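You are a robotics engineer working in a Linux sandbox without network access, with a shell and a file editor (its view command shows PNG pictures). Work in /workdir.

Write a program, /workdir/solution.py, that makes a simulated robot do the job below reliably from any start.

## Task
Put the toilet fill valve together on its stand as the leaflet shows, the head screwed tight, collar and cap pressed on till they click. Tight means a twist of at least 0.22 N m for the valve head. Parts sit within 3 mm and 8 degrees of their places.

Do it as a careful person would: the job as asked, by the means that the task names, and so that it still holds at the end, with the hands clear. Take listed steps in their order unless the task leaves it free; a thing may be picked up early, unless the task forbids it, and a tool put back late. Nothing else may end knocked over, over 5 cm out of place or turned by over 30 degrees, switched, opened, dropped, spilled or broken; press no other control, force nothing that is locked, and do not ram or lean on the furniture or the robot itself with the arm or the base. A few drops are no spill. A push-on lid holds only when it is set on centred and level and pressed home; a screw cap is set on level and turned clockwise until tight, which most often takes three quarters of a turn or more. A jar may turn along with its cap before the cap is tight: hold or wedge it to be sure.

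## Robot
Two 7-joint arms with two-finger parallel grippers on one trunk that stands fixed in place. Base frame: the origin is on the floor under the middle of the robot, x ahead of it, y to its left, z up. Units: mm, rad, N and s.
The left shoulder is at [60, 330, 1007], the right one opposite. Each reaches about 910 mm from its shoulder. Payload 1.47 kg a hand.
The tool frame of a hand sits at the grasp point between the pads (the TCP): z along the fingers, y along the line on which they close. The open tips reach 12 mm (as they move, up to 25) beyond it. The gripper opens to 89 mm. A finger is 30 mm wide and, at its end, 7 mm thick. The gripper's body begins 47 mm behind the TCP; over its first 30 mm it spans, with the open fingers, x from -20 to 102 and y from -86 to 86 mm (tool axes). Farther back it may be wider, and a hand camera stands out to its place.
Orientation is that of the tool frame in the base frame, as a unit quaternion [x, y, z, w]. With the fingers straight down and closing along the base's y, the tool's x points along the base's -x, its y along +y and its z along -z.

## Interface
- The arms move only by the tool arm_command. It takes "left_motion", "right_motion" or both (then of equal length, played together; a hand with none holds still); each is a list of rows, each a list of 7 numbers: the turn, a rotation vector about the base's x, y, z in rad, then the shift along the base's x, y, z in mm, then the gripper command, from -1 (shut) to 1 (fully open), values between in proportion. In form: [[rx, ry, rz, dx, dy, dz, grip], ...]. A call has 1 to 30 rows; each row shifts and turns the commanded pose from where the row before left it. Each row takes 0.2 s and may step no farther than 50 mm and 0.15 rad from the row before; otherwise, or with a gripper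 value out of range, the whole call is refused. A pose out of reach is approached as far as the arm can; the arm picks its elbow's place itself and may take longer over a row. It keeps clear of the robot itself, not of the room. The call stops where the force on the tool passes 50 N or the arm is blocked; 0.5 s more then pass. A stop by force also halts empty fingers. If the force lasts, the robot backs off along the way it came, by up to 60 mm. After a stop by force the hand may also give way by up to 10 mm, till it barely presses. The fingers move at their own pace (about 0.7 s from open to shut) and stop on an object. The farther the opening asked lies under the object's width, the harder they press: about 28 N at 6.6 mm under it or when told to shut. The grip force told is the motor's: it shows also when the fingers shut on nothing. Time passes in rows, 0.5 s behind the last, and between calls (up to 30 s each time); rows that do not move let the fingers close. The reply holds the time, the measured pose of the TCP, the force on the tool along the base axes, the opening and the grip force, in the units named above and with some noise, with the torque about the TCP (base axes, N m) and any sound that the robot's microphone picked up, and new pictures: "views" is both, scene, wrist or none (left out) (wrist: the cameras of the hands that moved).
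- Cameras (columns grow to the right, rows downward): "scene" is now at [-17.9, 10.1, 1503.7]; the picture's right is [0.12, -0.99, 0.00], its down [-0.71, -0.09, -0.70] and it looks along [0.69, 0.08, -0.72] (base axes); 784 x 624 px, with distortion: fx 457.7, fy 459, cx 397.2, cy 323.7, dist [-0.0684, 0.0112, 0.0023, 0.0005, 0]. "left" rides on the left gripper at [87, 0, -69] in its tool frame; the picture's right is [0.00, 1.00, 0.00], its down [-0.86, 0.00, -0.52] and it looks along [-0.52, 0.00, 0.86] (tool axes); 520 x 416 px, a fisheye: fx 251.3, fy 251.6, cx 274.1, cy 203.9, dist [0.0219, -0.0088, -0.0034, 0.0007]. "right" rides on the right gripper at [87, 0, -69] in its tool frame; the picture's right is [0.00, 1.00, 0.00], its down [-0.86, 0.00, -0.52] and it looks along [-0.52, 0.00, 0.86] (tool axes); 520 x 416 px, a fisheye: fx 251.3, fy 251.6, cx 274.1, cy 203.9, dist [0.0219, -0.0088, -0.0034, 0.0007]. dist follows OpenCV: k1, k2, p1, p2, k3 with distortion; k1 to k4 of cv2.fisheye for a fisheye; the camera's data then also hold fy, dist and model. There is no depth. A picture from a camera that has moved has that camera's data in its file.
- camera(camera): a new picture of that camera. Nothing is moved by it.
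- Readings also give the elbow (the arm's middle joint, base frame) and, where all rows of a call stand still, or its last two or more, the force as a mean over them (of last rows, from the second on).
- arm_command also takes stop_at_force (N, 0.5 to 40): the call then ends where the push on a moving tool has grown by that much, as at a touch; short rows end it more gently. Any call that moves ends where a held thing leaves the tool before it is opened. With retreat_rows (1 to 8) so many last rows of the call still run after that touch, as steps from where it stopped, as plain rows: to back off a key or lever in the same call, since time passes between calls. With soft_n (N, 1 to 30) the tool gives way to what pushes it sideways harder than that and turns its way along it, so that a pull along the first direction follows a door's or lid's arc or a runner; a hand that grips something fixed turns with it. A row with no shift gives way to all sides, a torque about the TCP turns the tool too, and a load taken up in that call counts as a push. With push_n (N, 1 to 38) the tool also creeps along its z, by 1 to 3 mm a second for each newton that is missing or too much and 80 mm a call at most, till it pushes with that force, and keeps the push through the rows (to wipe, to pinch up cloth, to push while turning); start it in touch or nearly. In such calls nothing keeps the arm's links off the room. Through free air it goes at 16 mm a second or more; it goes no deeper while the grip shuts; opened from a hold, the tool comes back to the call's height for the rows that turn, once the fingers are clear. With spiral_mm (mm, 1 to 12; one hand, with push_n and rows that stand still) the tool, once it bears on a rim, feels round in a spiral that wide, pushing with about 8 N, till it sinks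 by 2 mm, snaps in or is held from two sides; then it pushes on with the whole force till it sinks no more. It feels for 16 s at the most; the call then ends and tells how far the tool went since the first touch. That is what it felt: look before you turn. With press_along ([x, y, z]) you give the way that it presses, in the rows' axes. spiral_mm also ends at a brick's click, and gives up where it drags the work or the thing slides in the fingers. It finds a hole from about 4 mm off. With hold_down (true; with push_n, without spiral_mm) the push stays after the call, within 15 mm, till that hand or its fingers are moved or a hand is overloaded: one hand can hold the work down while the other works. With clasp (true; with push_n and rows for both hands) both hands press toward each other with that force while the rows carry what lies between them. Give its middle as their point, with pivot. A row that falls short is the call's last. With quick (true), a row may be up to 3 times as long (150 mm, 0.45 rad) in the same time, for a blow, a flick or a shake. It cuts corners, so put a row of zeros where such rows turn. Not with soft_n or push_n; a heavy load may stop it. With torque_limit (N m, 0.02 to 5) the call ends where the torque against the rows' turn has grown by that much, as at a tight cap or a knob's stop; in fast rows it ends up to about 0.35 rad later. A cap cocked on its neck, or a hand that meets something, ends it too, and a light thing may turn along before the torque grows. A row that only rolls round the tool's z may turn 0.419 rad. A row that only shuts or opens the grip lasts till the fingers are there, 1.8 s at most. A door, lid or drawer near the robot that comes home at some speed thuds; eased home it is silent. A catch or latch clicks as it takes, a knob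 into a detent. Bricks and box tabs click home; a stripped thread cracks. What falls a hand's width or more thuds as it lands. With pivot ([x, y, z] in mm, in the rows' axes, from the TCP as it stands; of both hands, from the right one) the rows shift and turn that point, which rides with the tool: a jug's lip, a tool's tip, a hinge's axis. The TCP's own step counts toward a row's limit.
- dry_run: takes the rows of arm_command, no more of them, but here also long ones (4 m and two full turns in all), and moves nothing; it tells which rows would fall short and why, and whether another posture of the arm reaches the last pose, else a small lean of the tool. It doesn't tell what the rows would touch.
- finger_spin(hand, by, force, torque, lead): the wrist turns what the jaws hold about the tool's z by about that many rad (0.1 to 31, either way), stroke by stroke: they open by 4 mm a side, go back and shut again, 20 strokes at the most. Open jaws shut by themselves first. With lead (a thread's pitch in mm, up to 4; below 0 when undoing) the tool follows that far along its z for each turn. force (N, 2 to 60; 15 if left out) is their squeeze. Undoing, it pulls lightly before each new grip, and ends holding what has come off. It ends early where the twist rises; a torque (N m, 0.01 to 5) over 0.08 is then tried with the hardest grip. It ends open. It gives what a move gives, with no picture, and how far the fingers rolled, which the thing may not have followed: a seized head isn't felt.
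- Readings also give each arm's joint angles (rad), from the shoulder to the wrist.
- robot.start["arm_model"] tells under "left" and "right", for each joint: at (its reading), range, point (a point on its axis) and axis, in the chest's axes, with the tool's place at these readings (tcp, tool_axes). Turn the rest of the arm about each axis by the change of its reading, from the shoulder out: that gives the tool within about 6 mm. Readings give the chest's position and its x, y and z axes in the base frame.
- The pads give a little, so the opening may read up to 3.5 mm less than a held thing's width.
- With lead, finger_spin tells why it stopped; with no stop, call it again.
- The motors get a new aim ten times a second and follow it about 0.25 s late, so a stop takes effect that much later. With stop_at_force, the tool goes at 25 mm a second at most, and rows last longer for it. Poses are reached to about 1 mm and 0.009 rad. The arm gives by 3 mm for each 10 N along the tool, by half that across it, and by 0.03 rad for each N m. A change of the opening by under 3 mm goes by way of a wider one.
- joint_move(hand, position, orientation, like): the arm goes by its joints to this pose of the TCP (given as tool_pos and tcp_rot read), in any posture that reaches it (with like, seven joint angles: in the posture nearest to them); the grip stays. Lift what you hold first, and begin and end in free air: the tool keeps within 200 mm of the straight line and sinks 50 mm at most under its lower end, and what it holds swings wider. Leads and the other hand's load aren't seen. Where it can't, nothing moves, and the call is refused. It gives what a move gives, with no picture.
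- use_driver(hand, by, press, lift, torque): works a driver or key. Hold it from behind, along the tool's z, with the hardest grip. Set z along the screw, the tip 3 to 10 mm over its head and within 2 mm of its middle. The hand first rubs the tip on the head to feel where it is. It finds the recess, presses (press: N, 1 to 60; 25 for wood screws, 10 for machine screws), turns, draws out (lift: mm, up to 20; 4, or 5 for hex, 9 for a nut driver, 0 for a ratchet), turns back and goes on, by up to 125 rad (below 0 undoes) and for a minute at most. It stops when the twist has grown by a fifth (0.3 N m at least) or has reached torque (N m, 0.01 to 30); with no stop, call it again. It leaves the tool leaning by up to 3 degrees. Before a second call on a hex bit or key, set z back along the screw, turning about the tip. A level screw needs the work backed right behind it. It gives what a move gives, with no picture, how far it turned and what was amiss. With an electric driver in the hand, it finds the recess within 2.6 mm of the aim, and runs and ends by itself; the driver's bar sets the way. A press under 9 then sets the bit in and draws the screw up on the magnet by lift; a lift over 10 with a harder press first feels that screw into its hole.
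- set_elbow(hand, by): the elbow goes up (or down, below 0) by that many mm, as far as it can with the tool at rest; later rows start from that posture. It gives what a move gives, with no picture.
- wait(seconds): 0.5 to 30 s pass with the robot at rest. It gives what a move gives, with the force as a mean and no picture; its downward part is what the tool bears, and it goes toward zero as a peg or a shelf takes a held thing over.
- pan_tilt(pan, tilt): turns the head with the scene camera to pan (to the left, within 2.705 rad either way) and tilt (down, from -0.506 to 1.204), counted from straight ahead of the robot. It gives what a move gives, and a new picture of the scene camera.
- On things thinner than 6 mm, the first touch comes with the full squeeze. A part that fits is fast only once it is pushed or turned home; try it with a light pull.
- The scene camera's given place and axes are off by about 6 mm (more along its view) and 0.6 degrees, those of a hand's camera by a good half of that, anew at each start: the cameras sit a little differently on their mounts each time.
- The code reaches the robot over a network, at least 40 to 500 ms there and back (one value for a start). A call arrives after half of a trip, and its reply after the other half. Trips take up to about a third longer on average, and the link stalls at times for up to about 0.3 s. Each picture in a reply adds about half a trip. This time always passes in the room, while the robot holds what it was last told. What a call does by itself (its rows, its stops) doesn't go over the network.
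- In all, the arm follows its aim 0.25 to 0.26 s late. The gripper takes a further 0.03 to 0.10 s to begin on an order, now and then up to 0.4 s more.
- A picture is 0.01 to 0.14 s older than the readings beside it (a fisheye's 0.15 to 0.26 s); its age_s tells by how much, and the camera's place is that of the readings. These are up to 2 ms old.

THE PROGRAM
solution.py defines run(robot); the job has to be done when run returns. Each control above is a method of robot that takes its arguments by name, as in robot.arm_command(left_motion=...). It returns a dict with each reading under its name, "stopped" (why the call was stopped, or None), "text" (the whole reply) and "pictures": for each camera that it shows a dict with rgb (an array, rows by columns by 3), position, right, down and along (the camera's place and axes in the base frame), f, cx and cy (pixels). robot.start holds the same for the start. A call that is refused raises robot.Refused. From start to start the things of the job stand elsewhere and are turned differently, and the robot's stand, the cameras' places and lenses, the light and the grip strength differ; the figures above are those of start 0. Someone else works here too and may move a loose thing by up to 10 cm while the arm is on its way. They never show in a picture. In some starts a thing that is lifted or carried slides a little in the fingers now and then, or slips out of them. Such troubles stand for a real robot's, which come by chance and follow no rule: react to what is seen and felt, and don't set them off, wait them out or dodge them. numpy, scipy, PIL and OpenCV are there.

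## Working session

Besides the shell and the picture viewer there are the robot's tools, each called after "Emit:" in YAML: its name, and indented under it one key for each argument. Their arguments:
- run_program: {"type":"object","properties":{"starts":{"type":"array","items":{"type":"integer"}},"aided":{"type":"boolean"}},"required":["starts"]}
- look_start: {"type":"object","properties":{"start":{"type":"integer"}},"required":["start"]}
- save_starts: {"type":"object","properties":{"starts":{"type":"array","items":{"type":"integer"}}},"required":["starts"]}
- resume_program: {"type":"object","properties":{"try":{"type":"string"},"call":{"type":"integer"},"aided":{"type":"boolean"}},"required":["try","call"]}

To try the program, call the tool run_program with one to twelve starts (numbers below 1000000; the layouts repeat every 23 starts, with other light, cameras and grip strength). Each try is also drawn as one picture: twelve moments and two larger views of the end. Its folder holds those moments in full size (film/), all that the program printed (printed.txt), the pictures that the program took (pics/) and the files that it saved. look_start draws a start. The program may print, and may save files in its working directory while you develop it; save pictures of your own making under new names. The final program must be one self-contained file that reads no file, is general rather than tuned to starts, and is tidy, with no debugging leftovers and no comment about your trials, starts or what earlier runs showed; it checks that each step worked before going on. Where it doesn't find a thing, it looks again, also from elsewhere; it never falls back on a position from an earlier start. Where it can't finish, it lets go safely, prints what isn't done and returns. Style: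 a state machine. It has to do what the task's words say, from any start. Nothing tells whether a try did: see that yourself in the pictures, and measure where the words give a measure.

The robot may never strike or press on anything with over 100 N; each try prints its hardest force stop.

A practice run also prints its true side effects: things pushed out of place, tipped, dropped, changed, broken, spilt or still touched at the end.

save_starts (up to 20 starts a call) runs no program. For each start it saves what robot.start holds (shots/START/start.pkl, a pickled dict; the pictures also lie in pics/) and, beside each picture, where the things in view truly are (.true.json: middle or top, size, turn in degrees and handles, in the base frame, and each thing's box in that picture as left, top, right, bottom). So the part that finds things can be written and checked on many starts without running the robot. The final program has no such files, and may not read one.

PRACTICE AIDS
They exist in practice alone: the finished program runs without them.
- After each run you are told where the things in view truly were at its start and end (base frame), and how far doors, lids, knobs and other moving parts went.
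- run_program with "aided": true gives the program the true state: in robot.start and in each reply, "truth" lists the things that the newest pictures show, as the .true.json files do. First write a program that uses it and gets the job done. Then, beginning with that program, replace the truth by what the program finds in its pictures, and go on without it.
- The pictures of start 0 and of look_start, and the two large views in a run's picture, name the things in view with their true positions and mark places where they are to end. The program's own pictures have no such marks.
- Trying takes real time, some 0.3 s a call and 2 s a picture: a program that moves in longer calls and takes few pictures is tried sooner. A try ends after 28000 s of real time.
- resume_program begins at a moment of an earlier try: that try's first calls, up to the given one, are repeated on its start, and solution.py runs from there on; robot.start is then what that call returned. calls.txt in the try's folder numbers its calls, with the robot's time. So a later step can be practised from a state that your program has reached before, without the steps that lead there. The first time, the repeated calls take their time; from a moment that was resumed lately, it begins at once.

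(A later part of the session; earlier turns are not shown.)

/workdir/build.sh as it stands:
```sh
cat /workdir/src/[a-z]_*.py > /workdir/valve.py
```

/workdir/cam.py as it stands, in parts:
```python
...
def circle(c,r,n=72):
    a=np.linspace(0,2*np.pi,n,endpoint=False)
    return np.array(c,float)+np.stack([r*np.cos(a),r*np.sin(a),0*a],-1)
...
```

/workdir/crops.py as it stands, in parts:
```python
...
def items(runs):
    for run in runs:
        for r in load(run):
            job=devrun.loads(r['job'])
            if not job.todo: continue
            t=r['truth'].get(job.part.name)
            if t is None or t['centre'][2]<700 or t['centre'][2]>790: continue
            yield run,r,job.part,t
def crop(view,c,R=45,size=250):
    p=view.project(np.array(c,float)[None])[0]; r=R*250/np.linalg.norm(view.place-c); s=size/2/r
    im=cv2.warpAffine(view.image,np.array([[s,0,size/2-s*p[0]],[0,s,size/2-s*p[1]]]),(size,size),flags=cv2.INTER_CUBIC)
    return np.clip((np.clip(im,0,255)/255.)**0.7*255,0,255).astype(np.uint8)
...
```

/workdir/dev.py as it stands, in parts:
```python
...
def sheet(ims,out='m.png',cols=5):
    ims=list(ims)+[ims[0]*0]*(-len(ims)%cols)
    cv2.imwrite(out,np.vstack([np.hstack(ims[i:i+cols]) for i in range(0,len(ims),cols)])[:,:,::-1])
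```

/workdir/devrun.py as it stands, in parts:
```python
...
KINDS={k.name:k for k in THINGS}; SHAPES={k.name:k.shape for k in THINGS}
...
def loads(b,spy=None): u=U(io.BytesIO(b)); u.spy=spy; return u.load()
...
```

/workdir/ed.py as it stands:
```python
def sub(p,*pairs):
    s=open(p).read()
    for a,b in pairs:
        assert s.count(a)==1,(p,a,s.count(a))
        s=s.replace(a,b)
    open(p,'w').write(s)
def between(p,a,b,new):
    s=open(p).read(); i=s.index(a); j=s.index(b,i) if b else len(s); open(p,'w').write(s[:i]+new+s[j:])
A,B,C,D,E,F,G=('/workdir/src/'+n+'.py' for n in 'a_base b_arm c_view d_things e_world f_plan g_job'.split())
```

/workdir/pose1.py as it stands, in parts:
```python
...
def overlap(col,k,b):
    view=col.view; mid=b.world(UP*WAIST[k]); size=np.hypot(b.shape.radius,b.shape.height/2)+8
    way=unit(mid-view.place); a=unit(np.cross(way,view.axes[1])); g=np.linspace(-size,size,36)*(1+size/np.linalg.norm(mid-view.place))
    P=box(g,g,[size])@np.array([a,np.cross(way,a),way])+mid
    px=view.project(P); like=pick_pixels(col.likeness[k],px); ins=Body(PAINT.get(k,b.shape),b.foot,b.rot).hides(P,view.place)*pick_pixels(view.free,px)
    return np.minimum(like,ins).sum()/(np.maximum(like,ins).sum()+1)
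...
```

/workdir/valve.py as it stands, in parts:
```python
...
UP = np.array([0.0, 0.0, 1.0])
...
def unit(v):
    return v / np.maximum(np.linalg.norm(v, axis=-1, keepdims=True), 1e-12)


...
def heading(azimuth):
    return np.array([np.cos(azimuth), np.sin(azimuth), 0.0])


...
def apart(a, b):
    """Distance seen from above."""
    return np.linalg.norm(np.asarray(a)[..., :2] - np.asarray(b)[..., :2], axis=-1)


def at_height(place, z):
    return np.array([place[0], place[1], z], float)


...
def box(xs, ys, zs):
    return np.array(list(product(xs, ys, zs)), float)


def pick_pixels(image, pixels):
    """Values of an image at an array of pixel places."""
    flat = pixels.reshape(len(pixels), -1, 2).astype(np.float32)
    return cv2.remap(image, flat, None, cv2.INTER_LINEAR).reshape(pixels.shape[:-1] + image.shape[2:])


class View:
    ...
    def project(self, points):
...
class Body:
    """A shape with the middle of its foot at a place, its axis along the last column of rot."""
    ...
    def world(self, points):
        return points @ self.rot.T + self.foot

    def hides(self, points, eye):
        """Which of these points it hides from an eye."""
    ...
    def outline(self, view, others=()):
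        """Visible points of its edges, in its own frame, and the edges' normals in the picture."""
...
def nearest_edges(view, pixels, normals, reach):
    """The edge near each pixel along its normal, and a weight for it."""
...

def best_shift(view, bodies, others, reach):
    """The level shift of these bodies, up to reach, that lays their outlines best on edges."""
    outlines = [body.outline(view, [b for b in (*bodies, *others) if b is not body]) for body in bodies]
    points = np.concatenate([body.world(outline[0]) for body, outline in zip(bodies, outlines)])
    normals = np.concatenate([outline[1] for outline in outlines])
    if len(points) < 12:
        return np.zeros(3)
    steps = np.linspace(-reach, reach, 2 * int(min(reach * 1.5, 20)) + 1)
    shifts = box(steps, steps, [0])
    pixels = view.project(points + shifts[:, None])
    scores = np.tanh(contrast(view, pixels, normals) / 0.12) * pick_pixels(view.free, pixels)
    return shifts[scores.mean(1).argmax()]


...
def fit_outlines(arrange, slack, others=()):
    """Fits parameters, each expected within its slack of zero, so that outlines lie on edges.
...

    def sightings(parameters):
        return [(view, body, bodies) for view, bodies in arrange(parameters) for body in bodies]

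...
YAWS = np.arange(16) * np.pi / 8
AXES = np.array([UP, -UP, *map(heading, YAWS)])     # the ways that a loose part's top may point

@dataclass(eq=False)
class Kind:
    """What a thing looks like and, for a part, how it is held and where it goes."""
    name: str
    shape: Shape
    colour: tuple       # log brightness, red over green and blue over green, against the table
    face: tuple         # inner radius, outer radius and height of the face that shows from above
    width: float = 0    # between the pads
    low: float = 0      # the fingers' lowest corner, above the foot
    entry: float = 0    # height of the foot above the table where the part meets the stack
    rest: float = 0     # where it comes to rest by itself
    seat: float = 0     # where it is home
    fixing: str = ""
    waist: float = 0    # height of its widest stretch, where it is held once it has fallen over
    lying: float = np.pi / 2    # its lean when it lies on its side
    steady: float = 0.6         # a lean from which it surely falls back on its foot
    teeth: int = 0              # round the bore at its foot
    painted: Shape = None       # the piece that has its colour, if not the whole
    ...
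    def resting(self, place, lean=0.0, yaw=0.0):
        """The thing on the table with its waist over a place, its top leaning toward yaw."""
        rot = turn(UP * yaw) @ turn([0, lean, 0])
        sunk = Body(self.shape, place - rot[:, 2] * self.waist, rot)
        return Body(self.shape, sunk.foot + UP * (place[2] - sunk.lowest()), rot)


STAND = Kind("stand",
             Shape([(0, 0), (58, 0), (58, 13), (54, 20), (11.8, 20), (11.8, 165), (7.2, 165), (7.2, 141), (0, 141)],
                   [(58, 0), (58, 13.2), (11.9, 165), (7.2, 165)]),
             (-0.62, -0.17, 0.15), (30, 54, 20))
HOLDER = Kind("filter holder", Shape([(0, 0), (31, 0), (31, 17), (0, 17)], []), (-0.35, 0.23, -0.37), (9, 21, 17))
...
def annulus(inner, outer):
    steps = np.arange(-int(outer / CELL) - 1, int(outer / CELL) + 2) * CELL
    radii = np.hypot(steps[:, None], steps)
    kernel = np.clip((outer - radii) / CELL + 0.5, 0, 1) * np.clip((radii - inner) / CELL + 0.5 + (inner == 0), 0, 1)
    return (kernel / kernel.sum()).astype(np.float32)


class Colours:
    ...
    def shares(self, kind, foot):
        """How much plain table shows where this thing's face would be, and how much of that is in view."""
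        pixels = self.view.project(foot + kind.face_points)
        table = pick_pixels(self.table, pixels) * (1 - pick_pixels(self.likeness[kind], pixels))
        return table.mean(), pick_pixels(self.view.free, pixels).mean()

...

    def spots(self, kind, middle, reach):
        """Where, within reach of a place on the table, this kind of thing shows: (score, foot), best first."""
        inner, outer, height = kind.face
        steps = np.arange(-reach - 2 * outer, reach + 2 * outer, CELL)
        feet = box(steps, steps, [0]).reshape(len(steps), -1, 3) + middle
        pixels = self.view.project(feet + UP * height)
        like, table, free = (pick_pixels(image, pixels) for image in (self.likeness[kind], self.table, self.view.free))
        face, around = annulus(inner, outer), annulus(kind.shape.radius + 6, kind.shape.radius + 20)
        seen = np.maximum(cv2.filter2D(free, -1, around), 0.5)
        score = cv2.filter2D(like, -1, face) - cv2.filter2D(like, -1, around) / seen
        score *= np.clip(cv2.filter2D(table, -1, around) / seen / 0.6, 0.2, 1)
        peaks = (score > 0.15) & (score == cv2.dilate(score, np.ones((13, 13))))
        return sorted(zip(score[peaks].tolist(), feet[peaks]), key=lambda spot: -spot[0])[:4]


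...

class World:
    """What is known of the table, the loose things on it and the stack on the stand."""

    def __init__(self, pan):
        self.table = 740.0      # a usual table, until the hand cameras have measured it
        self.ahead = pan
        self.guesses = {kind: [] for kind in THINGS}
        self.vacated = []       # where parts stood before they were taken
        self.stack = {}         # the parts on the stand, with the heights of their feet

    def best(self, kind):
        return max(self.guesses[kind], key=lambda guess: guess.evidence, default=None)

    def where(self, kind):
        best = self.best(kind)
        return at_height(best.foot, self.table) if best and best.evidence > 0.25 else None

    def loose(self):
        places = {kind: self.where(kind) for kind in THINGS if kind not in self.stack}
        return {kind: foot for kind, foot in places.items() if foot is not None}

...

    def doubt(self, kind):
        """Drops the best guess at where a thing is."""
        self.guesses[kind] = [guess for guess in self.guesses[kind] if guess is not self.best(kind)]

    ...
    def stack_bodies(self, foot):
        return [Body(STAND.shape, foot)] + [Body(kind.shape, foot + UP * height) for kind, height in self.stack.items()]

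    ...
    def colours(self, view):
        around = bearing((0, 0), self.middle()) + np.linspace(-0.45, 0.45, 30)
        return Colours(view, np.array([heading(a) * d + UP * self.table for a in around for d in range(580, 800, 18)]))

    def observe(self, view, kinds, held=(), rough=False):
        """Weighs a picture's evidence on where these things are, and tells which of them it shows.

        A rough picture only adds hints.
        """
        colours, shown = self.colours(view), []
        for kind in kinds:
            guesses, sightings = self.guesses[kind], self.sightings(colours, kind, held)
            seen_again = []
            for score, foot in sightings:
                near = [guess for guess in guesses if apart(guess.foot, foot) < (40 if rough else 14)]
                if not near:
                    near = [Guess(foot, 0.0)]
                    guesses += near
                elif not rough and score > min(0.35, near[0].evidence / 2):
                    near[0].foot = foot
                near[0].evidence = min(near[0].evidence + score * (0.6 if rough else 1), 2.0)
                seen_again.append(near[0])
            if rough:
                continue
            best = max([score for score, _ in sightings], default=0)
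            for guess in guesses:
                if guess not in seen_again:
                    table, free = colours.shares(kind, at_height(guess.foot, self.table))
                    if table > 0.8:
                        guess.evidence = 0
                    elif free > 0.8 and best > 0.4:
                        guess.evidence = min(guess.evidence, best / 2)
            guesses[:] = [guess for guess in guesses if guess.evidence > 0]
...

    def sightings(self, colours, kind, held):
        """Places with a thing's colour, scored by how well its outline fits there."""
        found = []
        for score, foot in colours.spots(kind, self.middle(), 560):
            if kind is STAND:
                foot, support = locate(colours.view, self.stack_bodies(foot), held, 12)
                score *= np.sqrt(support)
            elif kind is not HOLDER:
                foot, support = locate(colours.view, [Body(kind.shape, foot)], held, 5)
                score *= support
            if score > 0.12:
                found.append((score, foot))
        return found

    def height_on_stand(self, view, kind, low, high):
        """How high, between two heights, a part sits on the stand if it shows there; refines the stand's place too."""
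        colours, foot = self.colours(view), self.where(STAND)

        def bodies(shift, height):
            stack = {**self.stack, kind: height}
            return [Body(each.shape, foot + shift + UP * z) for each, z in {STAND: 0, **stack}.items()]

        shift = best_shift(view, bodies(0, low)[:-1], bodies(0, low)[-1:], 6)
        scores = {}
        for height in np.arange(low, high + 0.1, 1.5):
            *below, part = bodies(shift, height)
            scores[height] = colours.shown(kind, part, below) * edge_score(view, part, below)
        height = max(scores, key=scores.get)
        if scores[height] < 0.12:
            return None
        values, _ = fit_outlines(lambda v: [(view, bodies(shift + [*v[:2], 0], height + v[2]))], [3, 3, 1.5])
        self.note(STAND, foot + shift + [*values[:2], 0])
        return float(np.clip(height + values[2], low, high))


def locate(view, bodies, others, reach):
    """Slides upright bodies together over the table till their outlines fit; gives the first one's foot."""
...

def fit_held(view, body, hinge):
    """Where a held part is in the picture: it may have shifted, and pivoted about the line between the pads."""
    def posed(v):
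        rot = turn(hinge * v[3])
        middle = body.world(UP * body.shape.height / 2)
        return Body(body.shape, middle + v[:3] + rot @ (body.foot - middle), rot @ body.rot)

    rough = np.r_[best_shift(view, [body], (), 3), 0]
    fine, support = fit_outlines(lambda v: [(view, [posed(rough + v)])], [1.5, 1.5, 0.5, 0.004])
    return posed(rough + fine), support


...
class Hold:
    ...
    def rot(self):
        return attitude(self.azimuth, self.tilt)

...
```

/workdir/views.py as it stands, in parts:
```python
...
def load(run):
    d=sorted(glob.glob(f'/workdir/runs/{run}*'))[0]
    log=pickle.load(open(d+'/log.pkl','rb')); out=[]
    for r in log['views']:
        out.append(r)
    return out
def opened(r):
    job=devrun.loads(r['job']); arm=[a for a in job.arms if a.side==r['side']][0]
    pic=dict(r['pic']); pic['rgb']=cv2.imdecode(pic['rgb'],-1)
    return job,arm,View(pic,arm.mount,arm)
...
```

```bash
cd /workdir; python3 - <<'E'
from ed import *
sub(C,('''def best_shift(view''','''def edge_length(view, body, others):
    """How much more of a body's outline lies on edges than chance would have it, in lengths of its girth."""
    points, normals = body.outline(view, others)
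    if len(points) < 12:
        return -1.0
    pixels = view.project(body.world(points))
    edges, weights = nearest_edges(view, pixels, normals, 1.5)
    close = np.exp(-0.5 * np.sum((edges - pixels) ** 2, 1) / 0.6 ** 2)
    return float((weights * close - 0.3) @ np.hypot(points[:, 0], points[:, 1])) / body.shape.radius / 60


def ripple(view, body, count):
    """How clearly so many teeth show round the bore at a body's foot, from 0 to 1."""
    if (view.place - body.foot) @ body.rot[:, 2] > 0:
        return 0.0
    angles, bore = np.linspace(0, 2 * np.pi, 128, endpoint=False), body.shape.rims[:, 0].min()
    rings = np.array([[heading(angle) * (bore + out) for angle in angles] for out in (-0.7, 0, 0.7)])
    shades = pick_pixels(view.image, view.project(body.world(rings))).mean((0, 2))
    waves = np.abs(np.fft.rfft(shades)) / shades.sum()
    return float(np.clip((waves[count] - 1.5 * waves[[count - 3, count - 2, count + 2, count + 3]].mean() - 0.003) / 0.008, 0, 1))


def best_shift(view'''))
sub(D,('''    def spots(self, kind, middle, reach):
        """Where, within reach of a place on the table, this kind of thing shows: (score, foot), best first."""
        inner, outer, height = kind.face
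''','''    def overlap(self, kind, body):
        """How well a body covers the patch that has its kind's colour, from 0 to 1."""
        view, middle = self.view, body.world(UP * kind.waist)
        size, way = np.hypot(body.shape.radius, body.shape.height / 2) + 8, unit(middle - view.place)
        across, steps = unit(np.cross(way, view.axes[1])), np.linspace(-1.2, 1.2, 36) * size
        backdrop = box(steps, steps, [size]) @ np.array([across, np.cross(way, across), way]) + middle
        like, free = (pick_pixels(image, view.project(backdrop)) for image in (self.likeness[kind], view.free))
        covered = Body(kind.painted or body.shape, body.foot, body.rot).hides(backdrop, view.place) * free
        return np.minimum(like, covered).sum() / (np.maximum(like, covered).sum() + 1)

    def spots(self, kind, middle, reach, upright):
        """Where, within reach of a place on the table, this kind of thing shows: (score, foot), best first."""
        inner, outer, height = kind.face
'''),('face, around = annulus(inner, outer),','face, around = annulus(inner * upright, outer),'),('(score > 0.15)','(score > (0.15 if upright else 0.1))'))
between(E,'@dataclass(eq=False)\nclass Guess','class World','''@dataclass(eq=False)
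class Guess:
    """A place where a thing may be, and how it rests there."""
    foot: np.ndarray
    evidence: float
    votes: np.ndarray = field(default_factory=lambda: 0.1 * AXES @ UP)     # for each way that its top may point
    lean: float = 0.0
    yaw: float = 0.0

    def weigh(self, stances, eye):
        """Adds a picture's scores for the ways it may rest; a near picture counts for more."""
        weight = min((200 / np.linalg.norm(eye - self.foot)) ** 2, 2)
        self.votes = self.votes * (1 - weight / 4) + weight * np.array([stance[0] for stance in stances])
        _, self.foot, self.lean, self.yaw = stances[self.votes.argmax()]


''')
sub(E,('''        self.stack = {}         # the parts on the stand, with the heights of their feet
''','''        self.stack = {}         # the parts on the stand, with the heights of their feet
        self.upset = set()      # the parts that may have fallen over
'''),('''    def loose(self):''','''    def body(self, kind):
        return kind.resting(self.where(kind), self.best(kind).lean, self.best(kind).yaw)

    def loose(self):'''),('''    def doubt(self, kind):''','''    def expect(self, kind, body):
        """Notes a part that is let go over the table, where it may fall either way."""
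        self.upset.add(kind)
        self.guesses[kind] = [Guess(body.world(UP * kind.waist), 1.5, 0.25 * AXES @ body.rot[:, 2])]

    def doubt(self, kind):'''))
between(E,'''            for score, foot in sightings:
''','''                near[0].evidence = min(''','''            for score, foot, stances in sightings:
                near = [guess for guess in guesses if apart(guess.foot, foot) < (40 if rough else 25 if stances else 14)]
                if not near:
                    near = [Guess(foot, 0.0)]
                    guesses += near
                if not rough and score > min(0.35, near[0].evidence / 2) and near[0] not in seen_again:
                    near[0].foot = foot
                    if stances:
                        near[0].weigh(stances, view.place)
''')
sub(E,('best = max([score for score, _ in sightings], default=0)','best = max([sighting[0] for sighting in sightings], default=0)'))
between(E,'    def sightings(','    def height_on_stand','''    def sightings(self, colours, kind, held):
        """Places with a thing's colour, scored by how well its outline fits there; for an upset part also its stances."""
        found = []
        for score, foot in colours.spots(kind, self.middle(), 560, kind not in self.upset):
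            stances = None
            if kind in self.upset:
                stances = score_stances(colours, kind, foot, held)
                fit, foot, _, _ = max(stances, key=lambda stance: stance[0])
                score = min((fit - 0.6) / 1.2, 2 * score, 1)
            elif kind is STAND:
                foot, support = locate(colours.view, self.stack_bodies(foot), held, 12)
                score *= np.sqrt(support)
            elif kind is not HOLDER:
                foot, support = locate(colours.view, [Body(kind.shape, foot)], held, 5)
                score *= support
            if score > 0.12:
                found.append((score, foot, stances))
        return sorted(found, key=lambda sighting: -sighting[0])

''')
sub(E,('''def fit_held(''','''def score_stances(colours, kind, near, others):
    """For each way that a part's top may point, its best fit near a place: (score, place, lean, yaw)."""
    view = colours.view

    def scored(place, lean, yaw):
        body = kind.resting(place, lean, yaw)
        teeth = 0.6 * ripple(view, body, kind.teeth) if kind.teeth else 0
        return edge_length(view, body, others) + colours.overlap(kind, body) + teeth, place, lean, yaw

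    def refined(_, place, lean, yaw):
        v, _ = fit_outlines(lambda v: [(view, [kind.resting(place + [*v[:2], 0], lean, yaw + v[2])])], [4, 4, 0.25], others)
        return scored(place + [*v[:2], 0], lean, yaw + v[2])

    poses = [(0.0, 0.0), (np.pi, 0.0)] + [(kind.lying, yaw) for yaw in YAWS]
    stances = [scored(near + best_shift(view, [kind.resting(near, *pose)], others, 12), *pose) for pose in poses]
    likely = [0, 1, *2 + np.argsort([-stance[0] for stance in stances[2:]])[:4]]
    if max(stance[0] for stance in stances) < 0.4:
        return stances
    return [refined(*stance) if index in likely else stance for index, stance in enumerate(stances)]


def fit_held('''))
E
sh build.sh
cat > falltest.py <<'E'
"""fallen-part recognition on stored views: true spot and false spots"""
from crops import *
import time,multiprocessing as mp
def one(a):
    run,r,name,t=a; job,arm,view=opened(r); W=job.world; k=devrun.KINDS[name]; W.upset={k}; t0=time.time()
    d=np.linalg.norm(view.place-t['centre']); col=W.colours(view); S=W.sightings(col,k,()); c=np.array(t['centre'])
    true=[s for s in S if apart(s[1],c)<30]; false=[(round(s[0],2),s[1][:2].round().tolist()) for s in S if apart(s[1],c)>=30]
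    out=f"{run[4:]} {r['n']} {name.split()[-1]} t{t['tilt']} d={d:.0f} "
    if true:
        g=Guess(true[0][1],0); g.weigh(true[0][2],view.place); b=k.resting(g.foot,g.lean,g.yaw); sc=np.array([s[0] for s in true[0][2]])
        out+=f"{'ok ' if abs(np.degrees(g.lean)-t['tilt'])<15 else 'BAD'} ev={true[0][0]:.2f} [{sc[0]:.2f} {sc[1]:.2f} {sc[2:].max():.2f}] yaw={g.yaw%6.283:.2f} err={apart(b.world(UP*k.shape.height/2),c):.1f}"
    else: out+=f"MISS free={col.shares(k,at_height(c,W.table))[1]:.1f}"
    return out+(f" FALSE {false}" if false else '')+f" {time.time()-t0:.0f}s"
if __name__=='__main__':
    names=sys.argv[1].split(','); jobs=[]
    for run,r,k,t in items(sys.argv[2:]):
        if k.name.split()[-1] in names or names==['all']: jobs.append((run,r,k.name,t))
    with mp.Pool(2) as p:
        for o in p.imap(one,jobs): print(o,flush=True)
E
python3 - <<'E'
import re
s=open('/workdir/views.py').read()
s=s.replace("job=devrun.loads(r['job']); arm=","job=devrun.loads(r['job']); job.world.__dict__.setdefault('upset',set()); arm=")
open('/workdir/views.py','w').write(s)
E
export OMP_NUM_THREADS=1; time python3 falltest.py all 033_start0 033_start2 033_start20 > /tmp/ft.txt; wc -l /tmp/ft.txt; grep -c ' ok ' /tmp/ft.txt; grep -E 'BAD|MISS|FALSE' /tmp/ft.txt | cut -c1-170
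```

```text
210 /tmp/ft.txt
154
start0 7 washer t0 d=463 ok  ev=0.88 [1.66 1.27 0.96] yaw=0.06 err=3.3 FALSE [(np.float64(0.25), [713.0, -152.0]), (np.float64(0.16), [1146.0, 473.0])] 3s
start0 10 washer t0 d=377 ok  ev=1.00 [1.80 1.40 0.53] yaw=0.00 err=2.6 FALSE [(0.33, [511.0, -119.0])] 2s
start0 25 washer t0 d=325 MISS free=0.0 2s
start0 28 washer t0 d=317 MISS free=0.0 FALSE [(0.23, [492.0, -219.0])] 2s
start0 48 washer t0 d=324 MISS free=0.1 3s
start0 54 washer t0 d=315 MISS free=0.0 FALSE [(np.float64(0.32), [938.0, 524.0])] 3s
start0 82 washer t180 d=428 BAD ev=1.00 [1.46 1.81 1.00] yaw=0.00 err=0.2 FALSE [(0.34, [509.0, -183.0])] 2s
start0 88 washer t180 d=304 BAD ev=0.80 [1.35 1.56 0.45] yaw=0.01 err=1.3 FALSE [(np.float64(0.24), [666.0, 317.0])] 3s
start0 100 washer t180 d=302 BAD ev=1.00 [1.78 2.03 0.59] yaw=0.01 err=1.9 FALSE [(np.float64(0.28), [666.0, 315.0])] 3s
start0 112 collar t0 d=305 MISS free=1.0 3s
start0 117 collar t0 d=172 MISS free=1.0 FALSE [(np.float64(0.28), [1239.0, -200.0])] 4s
start0 129 collar t0 d=391 MISS free=1.0 FALSE [(np.float64(0.16), [799.0, 376.0])] 3s
start0 133 collar t0 d=304 MISS free=1.0 3s
start0 138 collar t0 d=173 MISS free=1.0 FALSE [(np.float64(0.29), [1234.0, -160.0])] 3s
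start0 156 collar t180 d=408 MISS free=1.0 3s
start0 160 collar t180 d=305 MISS free=1.0 3s
start0 164 collar t180 d=196 MISS free=1.0 3s
start0 168 collar t180 d=302 MISS free=1.0 3s
start0 176 collar t180 d=277 MISS free=1.0 3s
start0 180 collar t180 d=176 MISS free=1.0 3s
start0 186 cup t0 d=287 ok  ev=0.84 [1.60 1.61 0.60] yaw=0.00 err=1.1 FALSE [(0.24, [1232.0, 280.0])] 2s
start0 229 filter t79 d=439 ok  ev=1.00 [1.11 1.35 1.98] yaw=3.63 err=0.7 FALSE [(np.float64(0.16), [1158.0, 224.0])] 2s
start0 235 filter t79 d=304 ok  ev=0.95 [0.72 0.80 1.74] yaw=3.60 err=1.3 FALSE [(np.float64(0.15), [1130.0, 91.0])] 2s
start0 288 head t0 d=413 ok  ev=1.00 [2.16 1.46 1.26] yaw=6.27 err=0.4 FALSE [(np.float64(0.4), [784.0, 131.0])] 3s
start0 316 head t0 d=394 ok  ev=1.00 [2.35 1.23 1.24] yaw=6.28 err=0.5 FALSE [(np.float64(0.41), [784.0, 132.0])] 3s
start0 392 cap t180 d=392 BAD ev=1.00 [1.51 1.84 1.02] yaw=0.00 err=1.3 FALSE [(np.float64(0.34), [939.0, 357.0]), (0.26, [840.0, 174.0]), (np.float64(0.17), [922.0, 282.
start0 398 cap t180 d=298 BAD ev=0.74 [1.11 1.49 0.87] yaw=0.00 err=0.2 FALSE [(0.24, [838.0, 164.0]), (np.float64(0.24), [934.0, 357.0])] 4s
start0 404 cap t180 d=190 ok  ev=0.82 [0.99 1.59 0.68] yaw=6.28 err=0.8 FALSE [(0.34, [851.0, 165.0]), (0.31, [1050.0, 334.0]), (0.26, [1016.0, 321.0])] 4s
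start0 410 cap t180 d=295 BAD ev=0.82 [1.21 1.59 0.77] yaw=6.27 err=1.5 FALSE [(np.float64(0.18), [827.0, 171.0])] 4s
start0 416 cap t180 d=187 ok  ev=0.56 [0.90 1.27 0.45] yaw=0.02 err=0.6 FALSE [(np.float64(0.13), [843.0, 176.0])] 2s
start2 7 washer t0 d=388 ok  ev=1.00 [2.09 1.66 0.72] yaw=6.28 err=5.3 FALSE [(np.float64(0.17), [614.0, -173.0]), (np.float64(0.15), [1117.0, 456.0])] 3s
start2 10 washer t0 d=423 ok  ev=0.75 [1.50 1.07 0.79] yaw=0.01 err=6.4 FALSE [(np.float64(0.34), [1131.0, 611.0]), (np.float64(0.2), [619.0, -195.0])] 4s
start2 22 washer t0 d=395 ok  ev=0.98 [1.78 0.98 0.96] yaw=0.00 err=6.7 FALSE [(np.float64(0.28), [1153.0, 726.0])] 3s
start2 25 washer t0 d=368 MISS free=0.0 FALSE [(np.float64(0.37), [1182.0, 708.0]), (np.float64(0.18), [616.0, -195.0])] 2s
start2 30 washer t0 d=675 ok  ev=0.71 [1.45 0.85 0.73] yaw=0.22 err=7.9 FALSE [(np.float64(0.41), [751.0, 186.0])] 3s
start2 39 washer t0 d=413 BAD ev=0.30 [0.08 0.41 0.96] yaw=4.66 err=19.5 3s
start2 52 washer t0 d=301 ok  ev=0.90 [1.68 1.43 0.42] yaw=0.00 err=1.1 FALSE [(np.float64(0.17), [1172.0, 483.0])] 3s
start2 57 washer t0 d=167 ok  ev=0.70 [1.44 1.20 0.34] yaw=6.28 err=0.5 FALSE [(0.28, [1207.0, 422.0])] 3s
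start2 70 washer t0 d=400 ok  ev=1.00 [1.99 1.52 0.74] yaw=0.00 err=0.5 FALSE [(0.23, [1291.0, 384.0])] 3s
start2 96 washer t0 d=422 ok  ev=1.00 [1.91 1.44 1.08] yaw=6.28 err=0.5 FALSE [(0.22, [1288.0, 382.0])] 4s
start2 100 collar t0 d=300 MISS free=1.0 4s
start2 105 collar t0 d=168 MISS free=1.0 FALSE [(np.float64(0.35), [1308.0, -170.0])] 4s
start2 117 collar t0 d=396 MISS free=1.0 FALSE [(np.float64(0.3), [401.0, -365.0])] 3s
start2 123 collar t0 d=303 MISS free=0.9 3s
start2 128 collar t0 d=171 MISS free=1.0 3s
start2 143 collar t0 d=388 MISS free=1.0 3s
start2 256 head t180 d=375 ok  ev=0.87 [0.45 1.64 0.81] yaw=0.00 err=1.3 FALSE [(np.float64(0.24), [807.0, 126.0]), (np.float64(0.15), [737.0, 120.0])] 5s
start2 261 head t180 d=291 ok  ev=0.44 [0.18 1.13 0.50] yaw=0.01 err=1.3 FALSE [(np.float64(0.33), [1093.0, 402.0]), (0.24, [832.0, 171.0]), (np.float64(0.16), [747.0, 13
start2 297 seal t0 d=304 ok  ev=1.00 [1.99 0.94 0.90] yaw=6.27 err=0.3 FALSE [(np.float64(0.14), [929.0, 612.0])] 1s
start2 315 seal t0 d=391 ok  ev=0.93 [1.71 1.21 1.39] yaw=0.58 err=1.2 FALSE [(np.float64(0.28), [960.0, 537.0])] 1s
start2 344 seal t121 d=393 BAD ev=0.96 [1.48 1.14 1.76] yaw=6.25 err=1.0 1s
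start2 383 cap t0 d=401 ok  ev=0.81 [1.57 1.30 1.08] yaw=0.17 err=1.0 FALSE [(np.float64(0.34), [948.0, 348.0]), (0.26, [841.0, 166.0]), (np.float64(0.18), [927.0, 274.0]
start2 388 cap t0 d=298 ok  ev=0.63 [1.35 1.29 0.86] yaw=0.00 err=0.1 FALSE [(0.26, [837.0, 162.0]), (np.float64(0.21), [926.0, 264.0])] 3s
start2 393 cap t0 d=169 ok  ev=0.79 [1.54 0.61 0.56] yaw=0.00 err=0.6 FALSE [(np.float64(0.22), [884.0, 158.0])] 3s
start2 413 cap t180 d=396 BAD ev=0.66 [1.39 1.38 0.93] yaw=6.21 err=1.1 FALSE [(np.float64(0.34), [947.0, 347.0]), (0.26, [840.0, 167.0]), (np.float64(0.21), [927.0, 273.
start2 419 cap t180 d=296 ok  ev=0.79 [1.03 1.55 0.81] yaw=0.00 err=1.0 FALSE [(0.31, [976.0, 328.0]), (0.3, [933.0, 256.0]), (np.float64(0.25), [849.0, 339.0])] 3s
start2 425 cap t180 d=186 ok  ev=0.83 [0.98 1.60 0.68] yaw=6.28 err=1.0 FALSE [(0.33, [861.0, 147.0]), (0.32, [1100.0, 272.0]), (np.float64(0.29), [1161.0, 395.0])] 3s
start2 431 cap t180 d=293 ok  ev=0.84 [1.17 1.61 0.74] yaw=0.03 err=1.2 FALSE [(np.float64(0.34), [931.0, 333.0]), (np.float64(0.23), [909.0, 260.0])] 4s
start2 437 cap t180 d=182 ok  ev=0.56 [0.81 1.28 0.54] yaw=0.02 err=1.2 FALSE [(np.float64(0.27), [883.0, 364.0])] 2s
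start20 7 washer t0 d=413 ok  ev=1.00 [1.86 1.40 0.79] yaw=0.08 err=2.4 FALSE [(np.float64(0.13), [1137.0, 279.0])] 4s
start20 10 washer t0 d=388 ok  ev=1.00 [1.90 1.43 0.61] yaw=0.13 err=1.7 FALSE [(np.float64(0.17), [1109.0, 473.0])] 3s
start20 22 washer t0 d=339 MISS free=0.0 1s
start20 25 washer t0 d=358 MISS free=0.0 FALSE [(np.float64(0.28), [1172.0, 590.0])] 3s
start20 28 washer t0 d=337 MISS free=0.0 0s
start20 33 washer t0 d=594 ok  ev=0.77 [1.53 1.22 0.94] yaw=0.11 err=5.4 FALSE [(np.float64(0.15), [752.0, 105.0])] 4s
start20 36 washer t0 d=428 ok  ev=0.80 [1.56 1.28 0.99] yaw=0.00 err=3.8 FALSE [(np.float64(0.21), [209.0, 268.0])] 3s
start20 48 washer t0 d=361 MISS free=0.0 3s
start20 54 washer t0 d=363 MISS free=0.0 3s
start20 59 washer t0 d=308 ok  ev=1.00 [1.99 1.71 0.38] yaw=6.28 err=0.6 FALSE [(0.21, [1252.0, 437.0])] 3s
start20 64 washer t0 d=172 ok  ev=0.87 [1.65 1.32 0.26] yaw=6.25 err=0.5 FALSE [(0.31, [1202.0, 359.0]), (np.float64(0.31), [1280.0, 375.0])] 3s
start20 75 washer t180 d=390 BAD ev=1.00 [1.97 2.01 0.66] yaw=6.28 err=1.1 FALSE [(np.float64(0.26), [1161.0, 361.0]), (np.float64(0.25), [516.0, -17.0])] 3s
start20 79 washer t180 d=307 BAD ev=1.00 [1.79 1.89 0.32] yaw=0.00 err=0.8 FALSE [(np.float64(0.26), [1226.0, 432.0])] 3s
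start20 83 washer t180 d=198 ok  ev=1.00 [1.64 2.03 0.28] yaw=0.01 err=0.6 FALSE [(np.float64(0.28), [1177.0, 316.0])] 3s
start20 87 washer t180 d=305 BAD ev=1.00 [1.85 2.03 0.45] yaw=0.00 err=0.5 FALSE [(np.float64(0.3), [1146.0, 414.0])] 2s
start20 96 washer t180 d=279 BAD ev=0.93 [1.47 1.72 0.59] yaw=0.00 err=0.3 2s
start20 101 washer t180 d=180 ok  ev=0.70 [0.87 1.43 0.66] yaw=6.28 err=1.2 FALSE [(0.51, [513.0, 134.0])] 2s
start20 106 collar t0 d=307 MISS free=1.0 3s
start20 111 collar t0 d=173 MISS free=1.0 3s
start20 124 collar t180 d=382 MISS free=1.0 3s
start20 128 collar t180 d=307 MISS free=1.0 FALSE [(np.float64(0.49), [685.0, -99.0])] 3s
start20 132 collar t180 d=198 MISS free=1.0 3s
start20 136 collar t180 d=304 MISS free=1.0 3s
start20 140 collar t180 d=195 MISS free=1.0 3s
start20 144 collar t180 d=279 MISS free=1.0 2s
start20 148 collar t180 d=178 MISS free=1.0 2s
start20 154 cup t0 d=290 ok  ev=0.99 [1.78 1.75 0.64] yaw=0.00 err=0.6 FALSE [(0.2, [1091.0, 117.0])] 2s
start20 178 cup t0 d=289 ok  ev=0.91 [1.70 1.70 0.61] yaw=0.00 err=0.7 FALSE [(0.22, [1124.0, 141.0])] 1s
start20 252 filter t180 d=398 BAD ev=0.35 [0.77 1.02 0.97] yaw=6.24 err=5.8 1s
start20 256 filter t180 d=301 BAD ev=0.47 [0.84 1.16 0.47] yaw=6.25 err=2.3 FALSE [(0.34, [1191.0, -135.0])] 1s
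start20 265 filter t180 d=298 BAD ev=0.36 [0.76 1.11 0.54] yaw=0.03 err=2.3 1s
start20 280 filter t180 d=173 MISS free=1.0 1s
start20 309 seal t0 d=304 ok  ev=0.99 [1.79 0.92 0.98] yaw=0.01 err=0.9 FALSE [(np.float64(0.47), [1004.0, 375.0]), (np.float64(0.21), [1227.0, 366.0]), (np.float64(0.14)
start20 314 seal t0 d=175 ok  ev=0.88 [1.65 0.59 0.86] yaw=6.28 err=0.8 FALSE [(0.31, [943.0, 399.0])] 1s
start20 326 seal t0 d=388 ok  ev=0.92 [1.70 1.17 1.27] yaw=0.02 err=1.4 FALSE [(np.float64(0.26), [970.0, 358.0])] 1s
start20 331 seal t0 d=304 ok  ev=1.00 [1.82 0.96 0.97] yaw=5.90 err=1.2 FALSE [(np.float64(0.45), [994.0, 371.0]), (np.float64(0.38), [1257.0, 216.0]), (np.float64(0.14),
start20 336 seal t0 d=175 ok  ev=0.86 [1.63 0.60 0.82] yaw=6.27 err=1.2 FALSE [(0.32, [932.0, 395.0])] 1s
start20 356 seal t121 d=427 ok  ev=0.46 [0.22 0.14 1.16] yaw=2.87 err=1.3 FALSE [(np.float64(0.42), [972.0, 355.0]), (np.float64(0.13), [1191.0, 214.0])] 2s
start20 365 cap t0 d=171 ok  ev=0.80 [1.56 0.61 0.52] yaw=6.27 err=1.3 FALSE [(0.21, [846.0, 126.0])] 1s
start20 379 cap t0 d=383 ok  ev=0.78 [1.54 1.48 0.99] yaw=0.04 err=1.8 FALSE [(0.27, [841.0, 51.0])] 3s
start20 384 cap t0 d=299 ok  ev=0.92 [1.71 1.63 0.73] yaw=0.00 err=1.4 FALSE [(np.float64(0.32), [958.0, 233.0]), (0.29, [842.0, 50.0]), (np.float64(0.28), [937.0, 156.0]
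start20 389 cap t0 d=170 ok  ev=0.82 [1.58 0.62 0.54] yaw=0.00 err=1.3 FALSE [(np.float64(0.51), [1231.0, 348.0]), (np.float64(0.26), [899.0, 49.0])] 2s
start20 409 cap t180 d=375 BAD ev=0.80 [1.20 1.56 1.00] yaw=6.28 err=1.2 FALSE [(0.27, [841.0, 51.0])] 2s
start20 414 cap t180 d=300 ok  ev=0.89 [1.05 1.67 0.81] yaw=6.28 err=0.8 FALSE [(0.3, [949.0, 142.0]), (np.float64(0.28), [850.0, 226.0])] 3s
start20 418 cap t180 d=192 ok  ev=0.81 [0.93 1.58 0.65] yaw=6.28 err=0.9 FALSE [(0.37, [1198.0, 296.0]), (0.35, [1132.0, 267.0]), (np.float64(0.2), [890.0, 33.0])] 3s
start20 423 cap t180 d=298 BAD ev=0.76 [1.20 1.51 0.86] yaw=0.00 err=1.1 FALSE [(np.float64(0.27), [928.0, 159.0]), (np.float64(0.24), [947.0, 236.0])] 3s
start20 434 cap t180 d=274 BAD ev=0.67 [1.14 1.40 0.72] yaw=6.28 err=0.9 1s
real	3m52.945s
user	7m36.925s
sys	0m4.769s
```

```bash
cd /workdir; cat > falldata.py <<'E'
"""features of true and false spots"""
from crops import *
import time,multiprocessing as mp
def one(a):
    run,r,name,t=a; job,arm,view=opened(r); W=job.world; k=devrun.KINDS[name]
    col=W.colours(view); c=np.array(t['centre']); out=[]
    for s,f in col.spots(k,W.middle(),560,False):
        st=score_stances(col,k,f,()); b=max(st,key=lambda x:x[0]); body=k.resting(*b[1:])
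        out.append(dict(run=run,n=r['n'],name=name.split()[-1],tilt=t['tilt'],true=apart(b[1],c)<30,spot=s,edge=edge_length(view,body,()),ov=col.overlap(k,body),d=np.linalg.norm(view.place-f),f=b[1],sc=[x[0] for x in st],lean=b[2],
            rip=ripple(view,k.resting(*st[1][1:]),18), table=W.where(STAND)))
    return out
if __name__=='__main__':
    jobs=[(run,r,k.name,t) for run,r,k,t in items(sys.argv[1:]) if r['n']>55]
    with mp.Pool(2) as p: D=sum(p.map(one,jobs,4),[])
    pickle.dump(D,open('/tmp/fd.pkl','wb'))
E
export OMP_NUM_THREADS=1; time python3 falldata.py 033_start0 033_start2 033_start20; python3 - <<'E'
import pickle,numpy as np
D=pickle.load(open('/tmp/fd.pkl','rb'))
q=lambda v:np.round(np.percentile(v,[0,10,50,90,100]),2) if len(v) else ''
for n in 'washer collar cup filter head seal cap'.split():
    for tr in(True,False):
        S=[d for d in D if d['name']==n and d['true']==tr and (tr or d['f'][0]<1000)]
        print(n,tr,len(S),'spot',q([d['spot'] for d in S]),'edge',q([d['edge'] for d in S]),'ov',q([d['ov'] for d in S]))
for d in D:
    if d['name']=='collar' and d['true']: print(d['tilt'],round(d['d']),np.round([d['spot'],d['edge'],d['ov'],d['rip'],*d['sc'][:2],max(d['sc'][2:])],2))
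E
```

```text
washer True 22 spot [0.65 0.69 0.76 0.83 0.86] edge [0.69 0.84 1.06 1.25 1.3 ] ov [0.6  0.7  0.74 0.81 0.84]
washer False 44 spot [0.1  0.13 0.2  0.47 0.64] edge [-0.45 -0.24  0.05  0.65  1.05] ov [0.01 0.11 0.26 0.6  0.68]
collar True 1 spot [0.43 0.43 0.43 0.43 0.43] edge [1.16 1.16 1.16 1.16 1.16] ov [0.72 0.72 0.72 0.72 0.72]
collar False 93 spot [0.44 0.48 0.58 0.69 0.75] edge [-0.75 -0.63 -0.3   0.17  0.89] ov [0.16 0.21 0.35 0.45 0.6 ]
cup True 19 spot [0.59 0.63 0.88 0.93 0.93] edge [0.18 0.78 0.94 1.32 1.47] ov [0.64 0.74 0.87 0.92 0.93]
cup False 3 spot [0.1  0.11 0.13 0.14 0.15] edge [-0.09 -0.06  0.09  0.31  0.36] ov [0.13 0.14 0.16 0.17 0.17]
filter True 25 spot [0.14 0.23 0.63 0.98 0.99] edge [0.08 0.68 0.82 0.97 1.18] ov [0.12 0.22 0.79 0.9  0.93]
filter False 0 spot  edge  ov 
head True 18 spot [0.39 0.46 0.78 0.86 0.87] edge [0.56 0.86 1.1  1.57 1.61] ov [0.35 0.44 0.74 0.79 0.8 ]
head False 21 spot [0.1  0.12 0.26 0.37 0.4 ] edge [-0.16 -0.07  0.19  0.71  0.72] ov [0.2  0.25 0.35 0.43 0.46]
seal True 22 spot [0.51 0.82 0.97 0.98 0.99] edge [0.47 0.7  0.88 1.08 1.19] ov [0.68 0.84 0.87 0.95 0.95]
seal False 8 spot [0.11 0.14 0.26 0.48 0.57] edge [0.37 0.42 0.54 0.65 0.65] ov [0.12 0.24 0.5  0.57 0.6 ]
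cap True 31 spot [0.41 0.5  0.8  0.98 0.98] edge [0.41 0.54 0.74 0.99 1.03] ov [0.5  0.55 0.77 0.94 0.95]
cap False 55 spot [0.1  0.12 0.14 0.21 0.39] edge [-0.01  0.25  0.44  0.7   1.03] ov [0.06 0.2  0.44 0.5  0.79]
180 202 [0.43 1.16 0.72 1.   1.7  2.48 0.41]
real	2m37.394s
user	5m5.100s
sys	0m3.871s
```

```bash
cd /workdir; cat > t.py <<'E'
from crops import *
ims=[]
for run,n in(('033_start0',156),('033_start20',128),('033_start2',100)):
    r=[r for r in load(run) if r['n']==n][0]; job,arm,view=opened(r); W=job.world; col=W.colours(view)
    im=view.image.clip(0,255).astype(np.uint8).copy()
    for up,c in((True,(255,0,0)),(False,(0,0,255))):
        for s,f in col.spots(COLLAR,W.middle(),560,up):
            p=view.project(f+UP*16).astype(int); cv2.circle(im,tuple(p.tolist()),8+3*up,c,1); cv2.putText(im,f'{s:.2f}',(int(p[0])+8,int(p[1])+12*up),0,0.4,c,1)
    ims+=[im,np.dstack([col.likeness[COLLAR]*255,col.table*120,col.table*0]).astype(np.uint8)]
sheet(ims,cols=2)
E
python3 t.py
```

```text
(no output)
```

View /workdir/m.png

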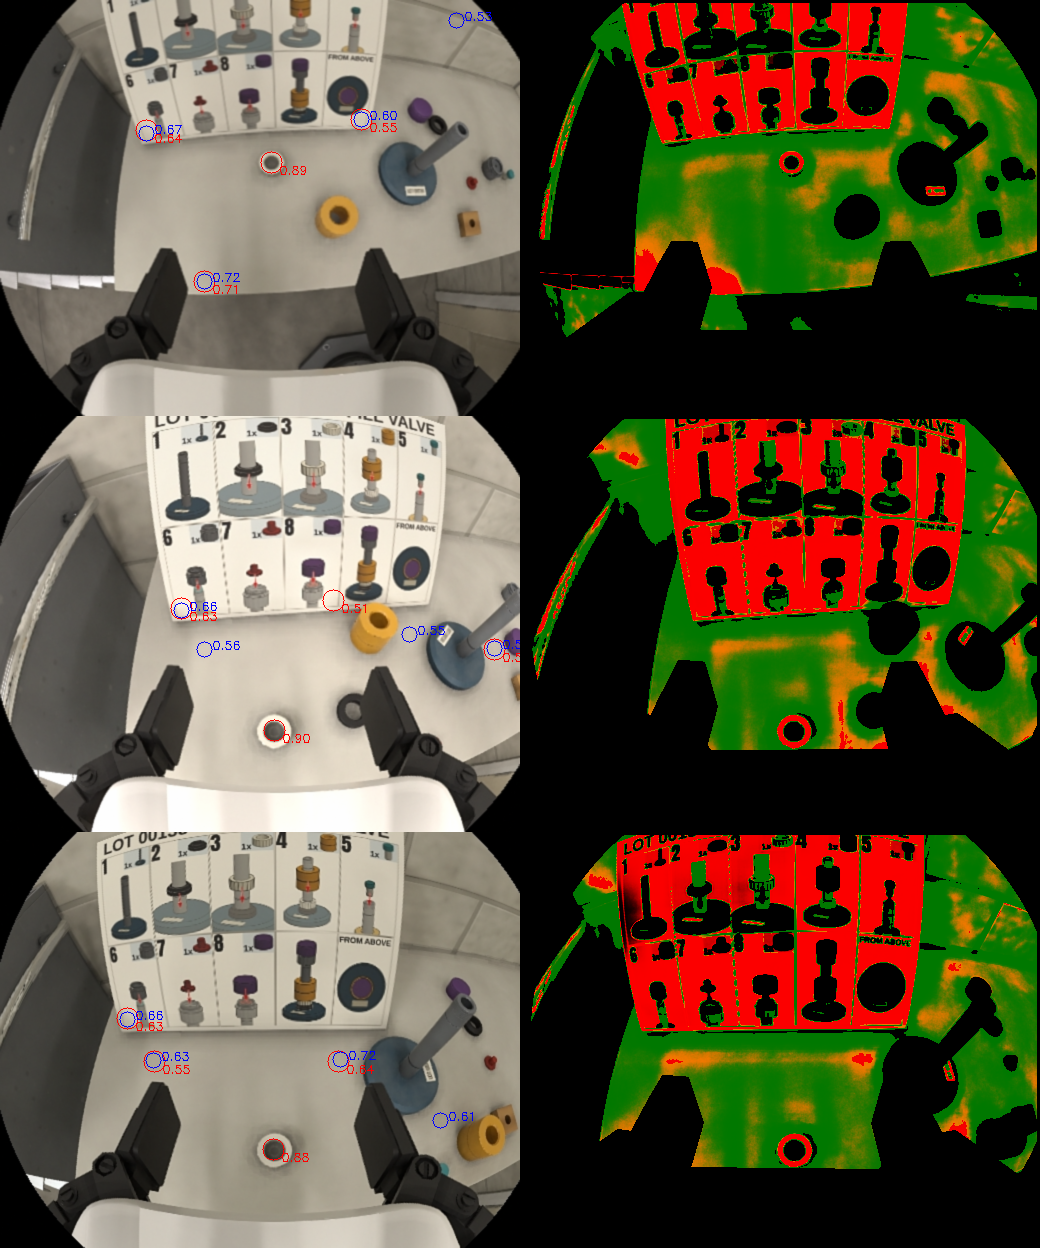

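```bash
cd /workdir; cat > t.py <<'E'
from crops import *
ims=[]
for run,r,k,t in items(['033_start20']):
    if k is FILTER and t['tilt']==180:
        job,arm,view=opened(r); W=job.world; col=W.colours(view); d=np.linalg.norm(view.place-t['centre'])
        if len(ims)>=10 or d>310: continue
        im=crop(view,t['centre'],30,200); cv2.putText(im,f"{r['n']} d{d:.0f}",(3,14),0,0.45,(255,255,0),1); ims.append(im)
        view.image=np.dstack([col.likeness[k]*255]*3); ims.append(crop(view,t['centre'],30,200))
sheet(ims,cols=6)
E
python3 t.py
```

```text
(no output)
```

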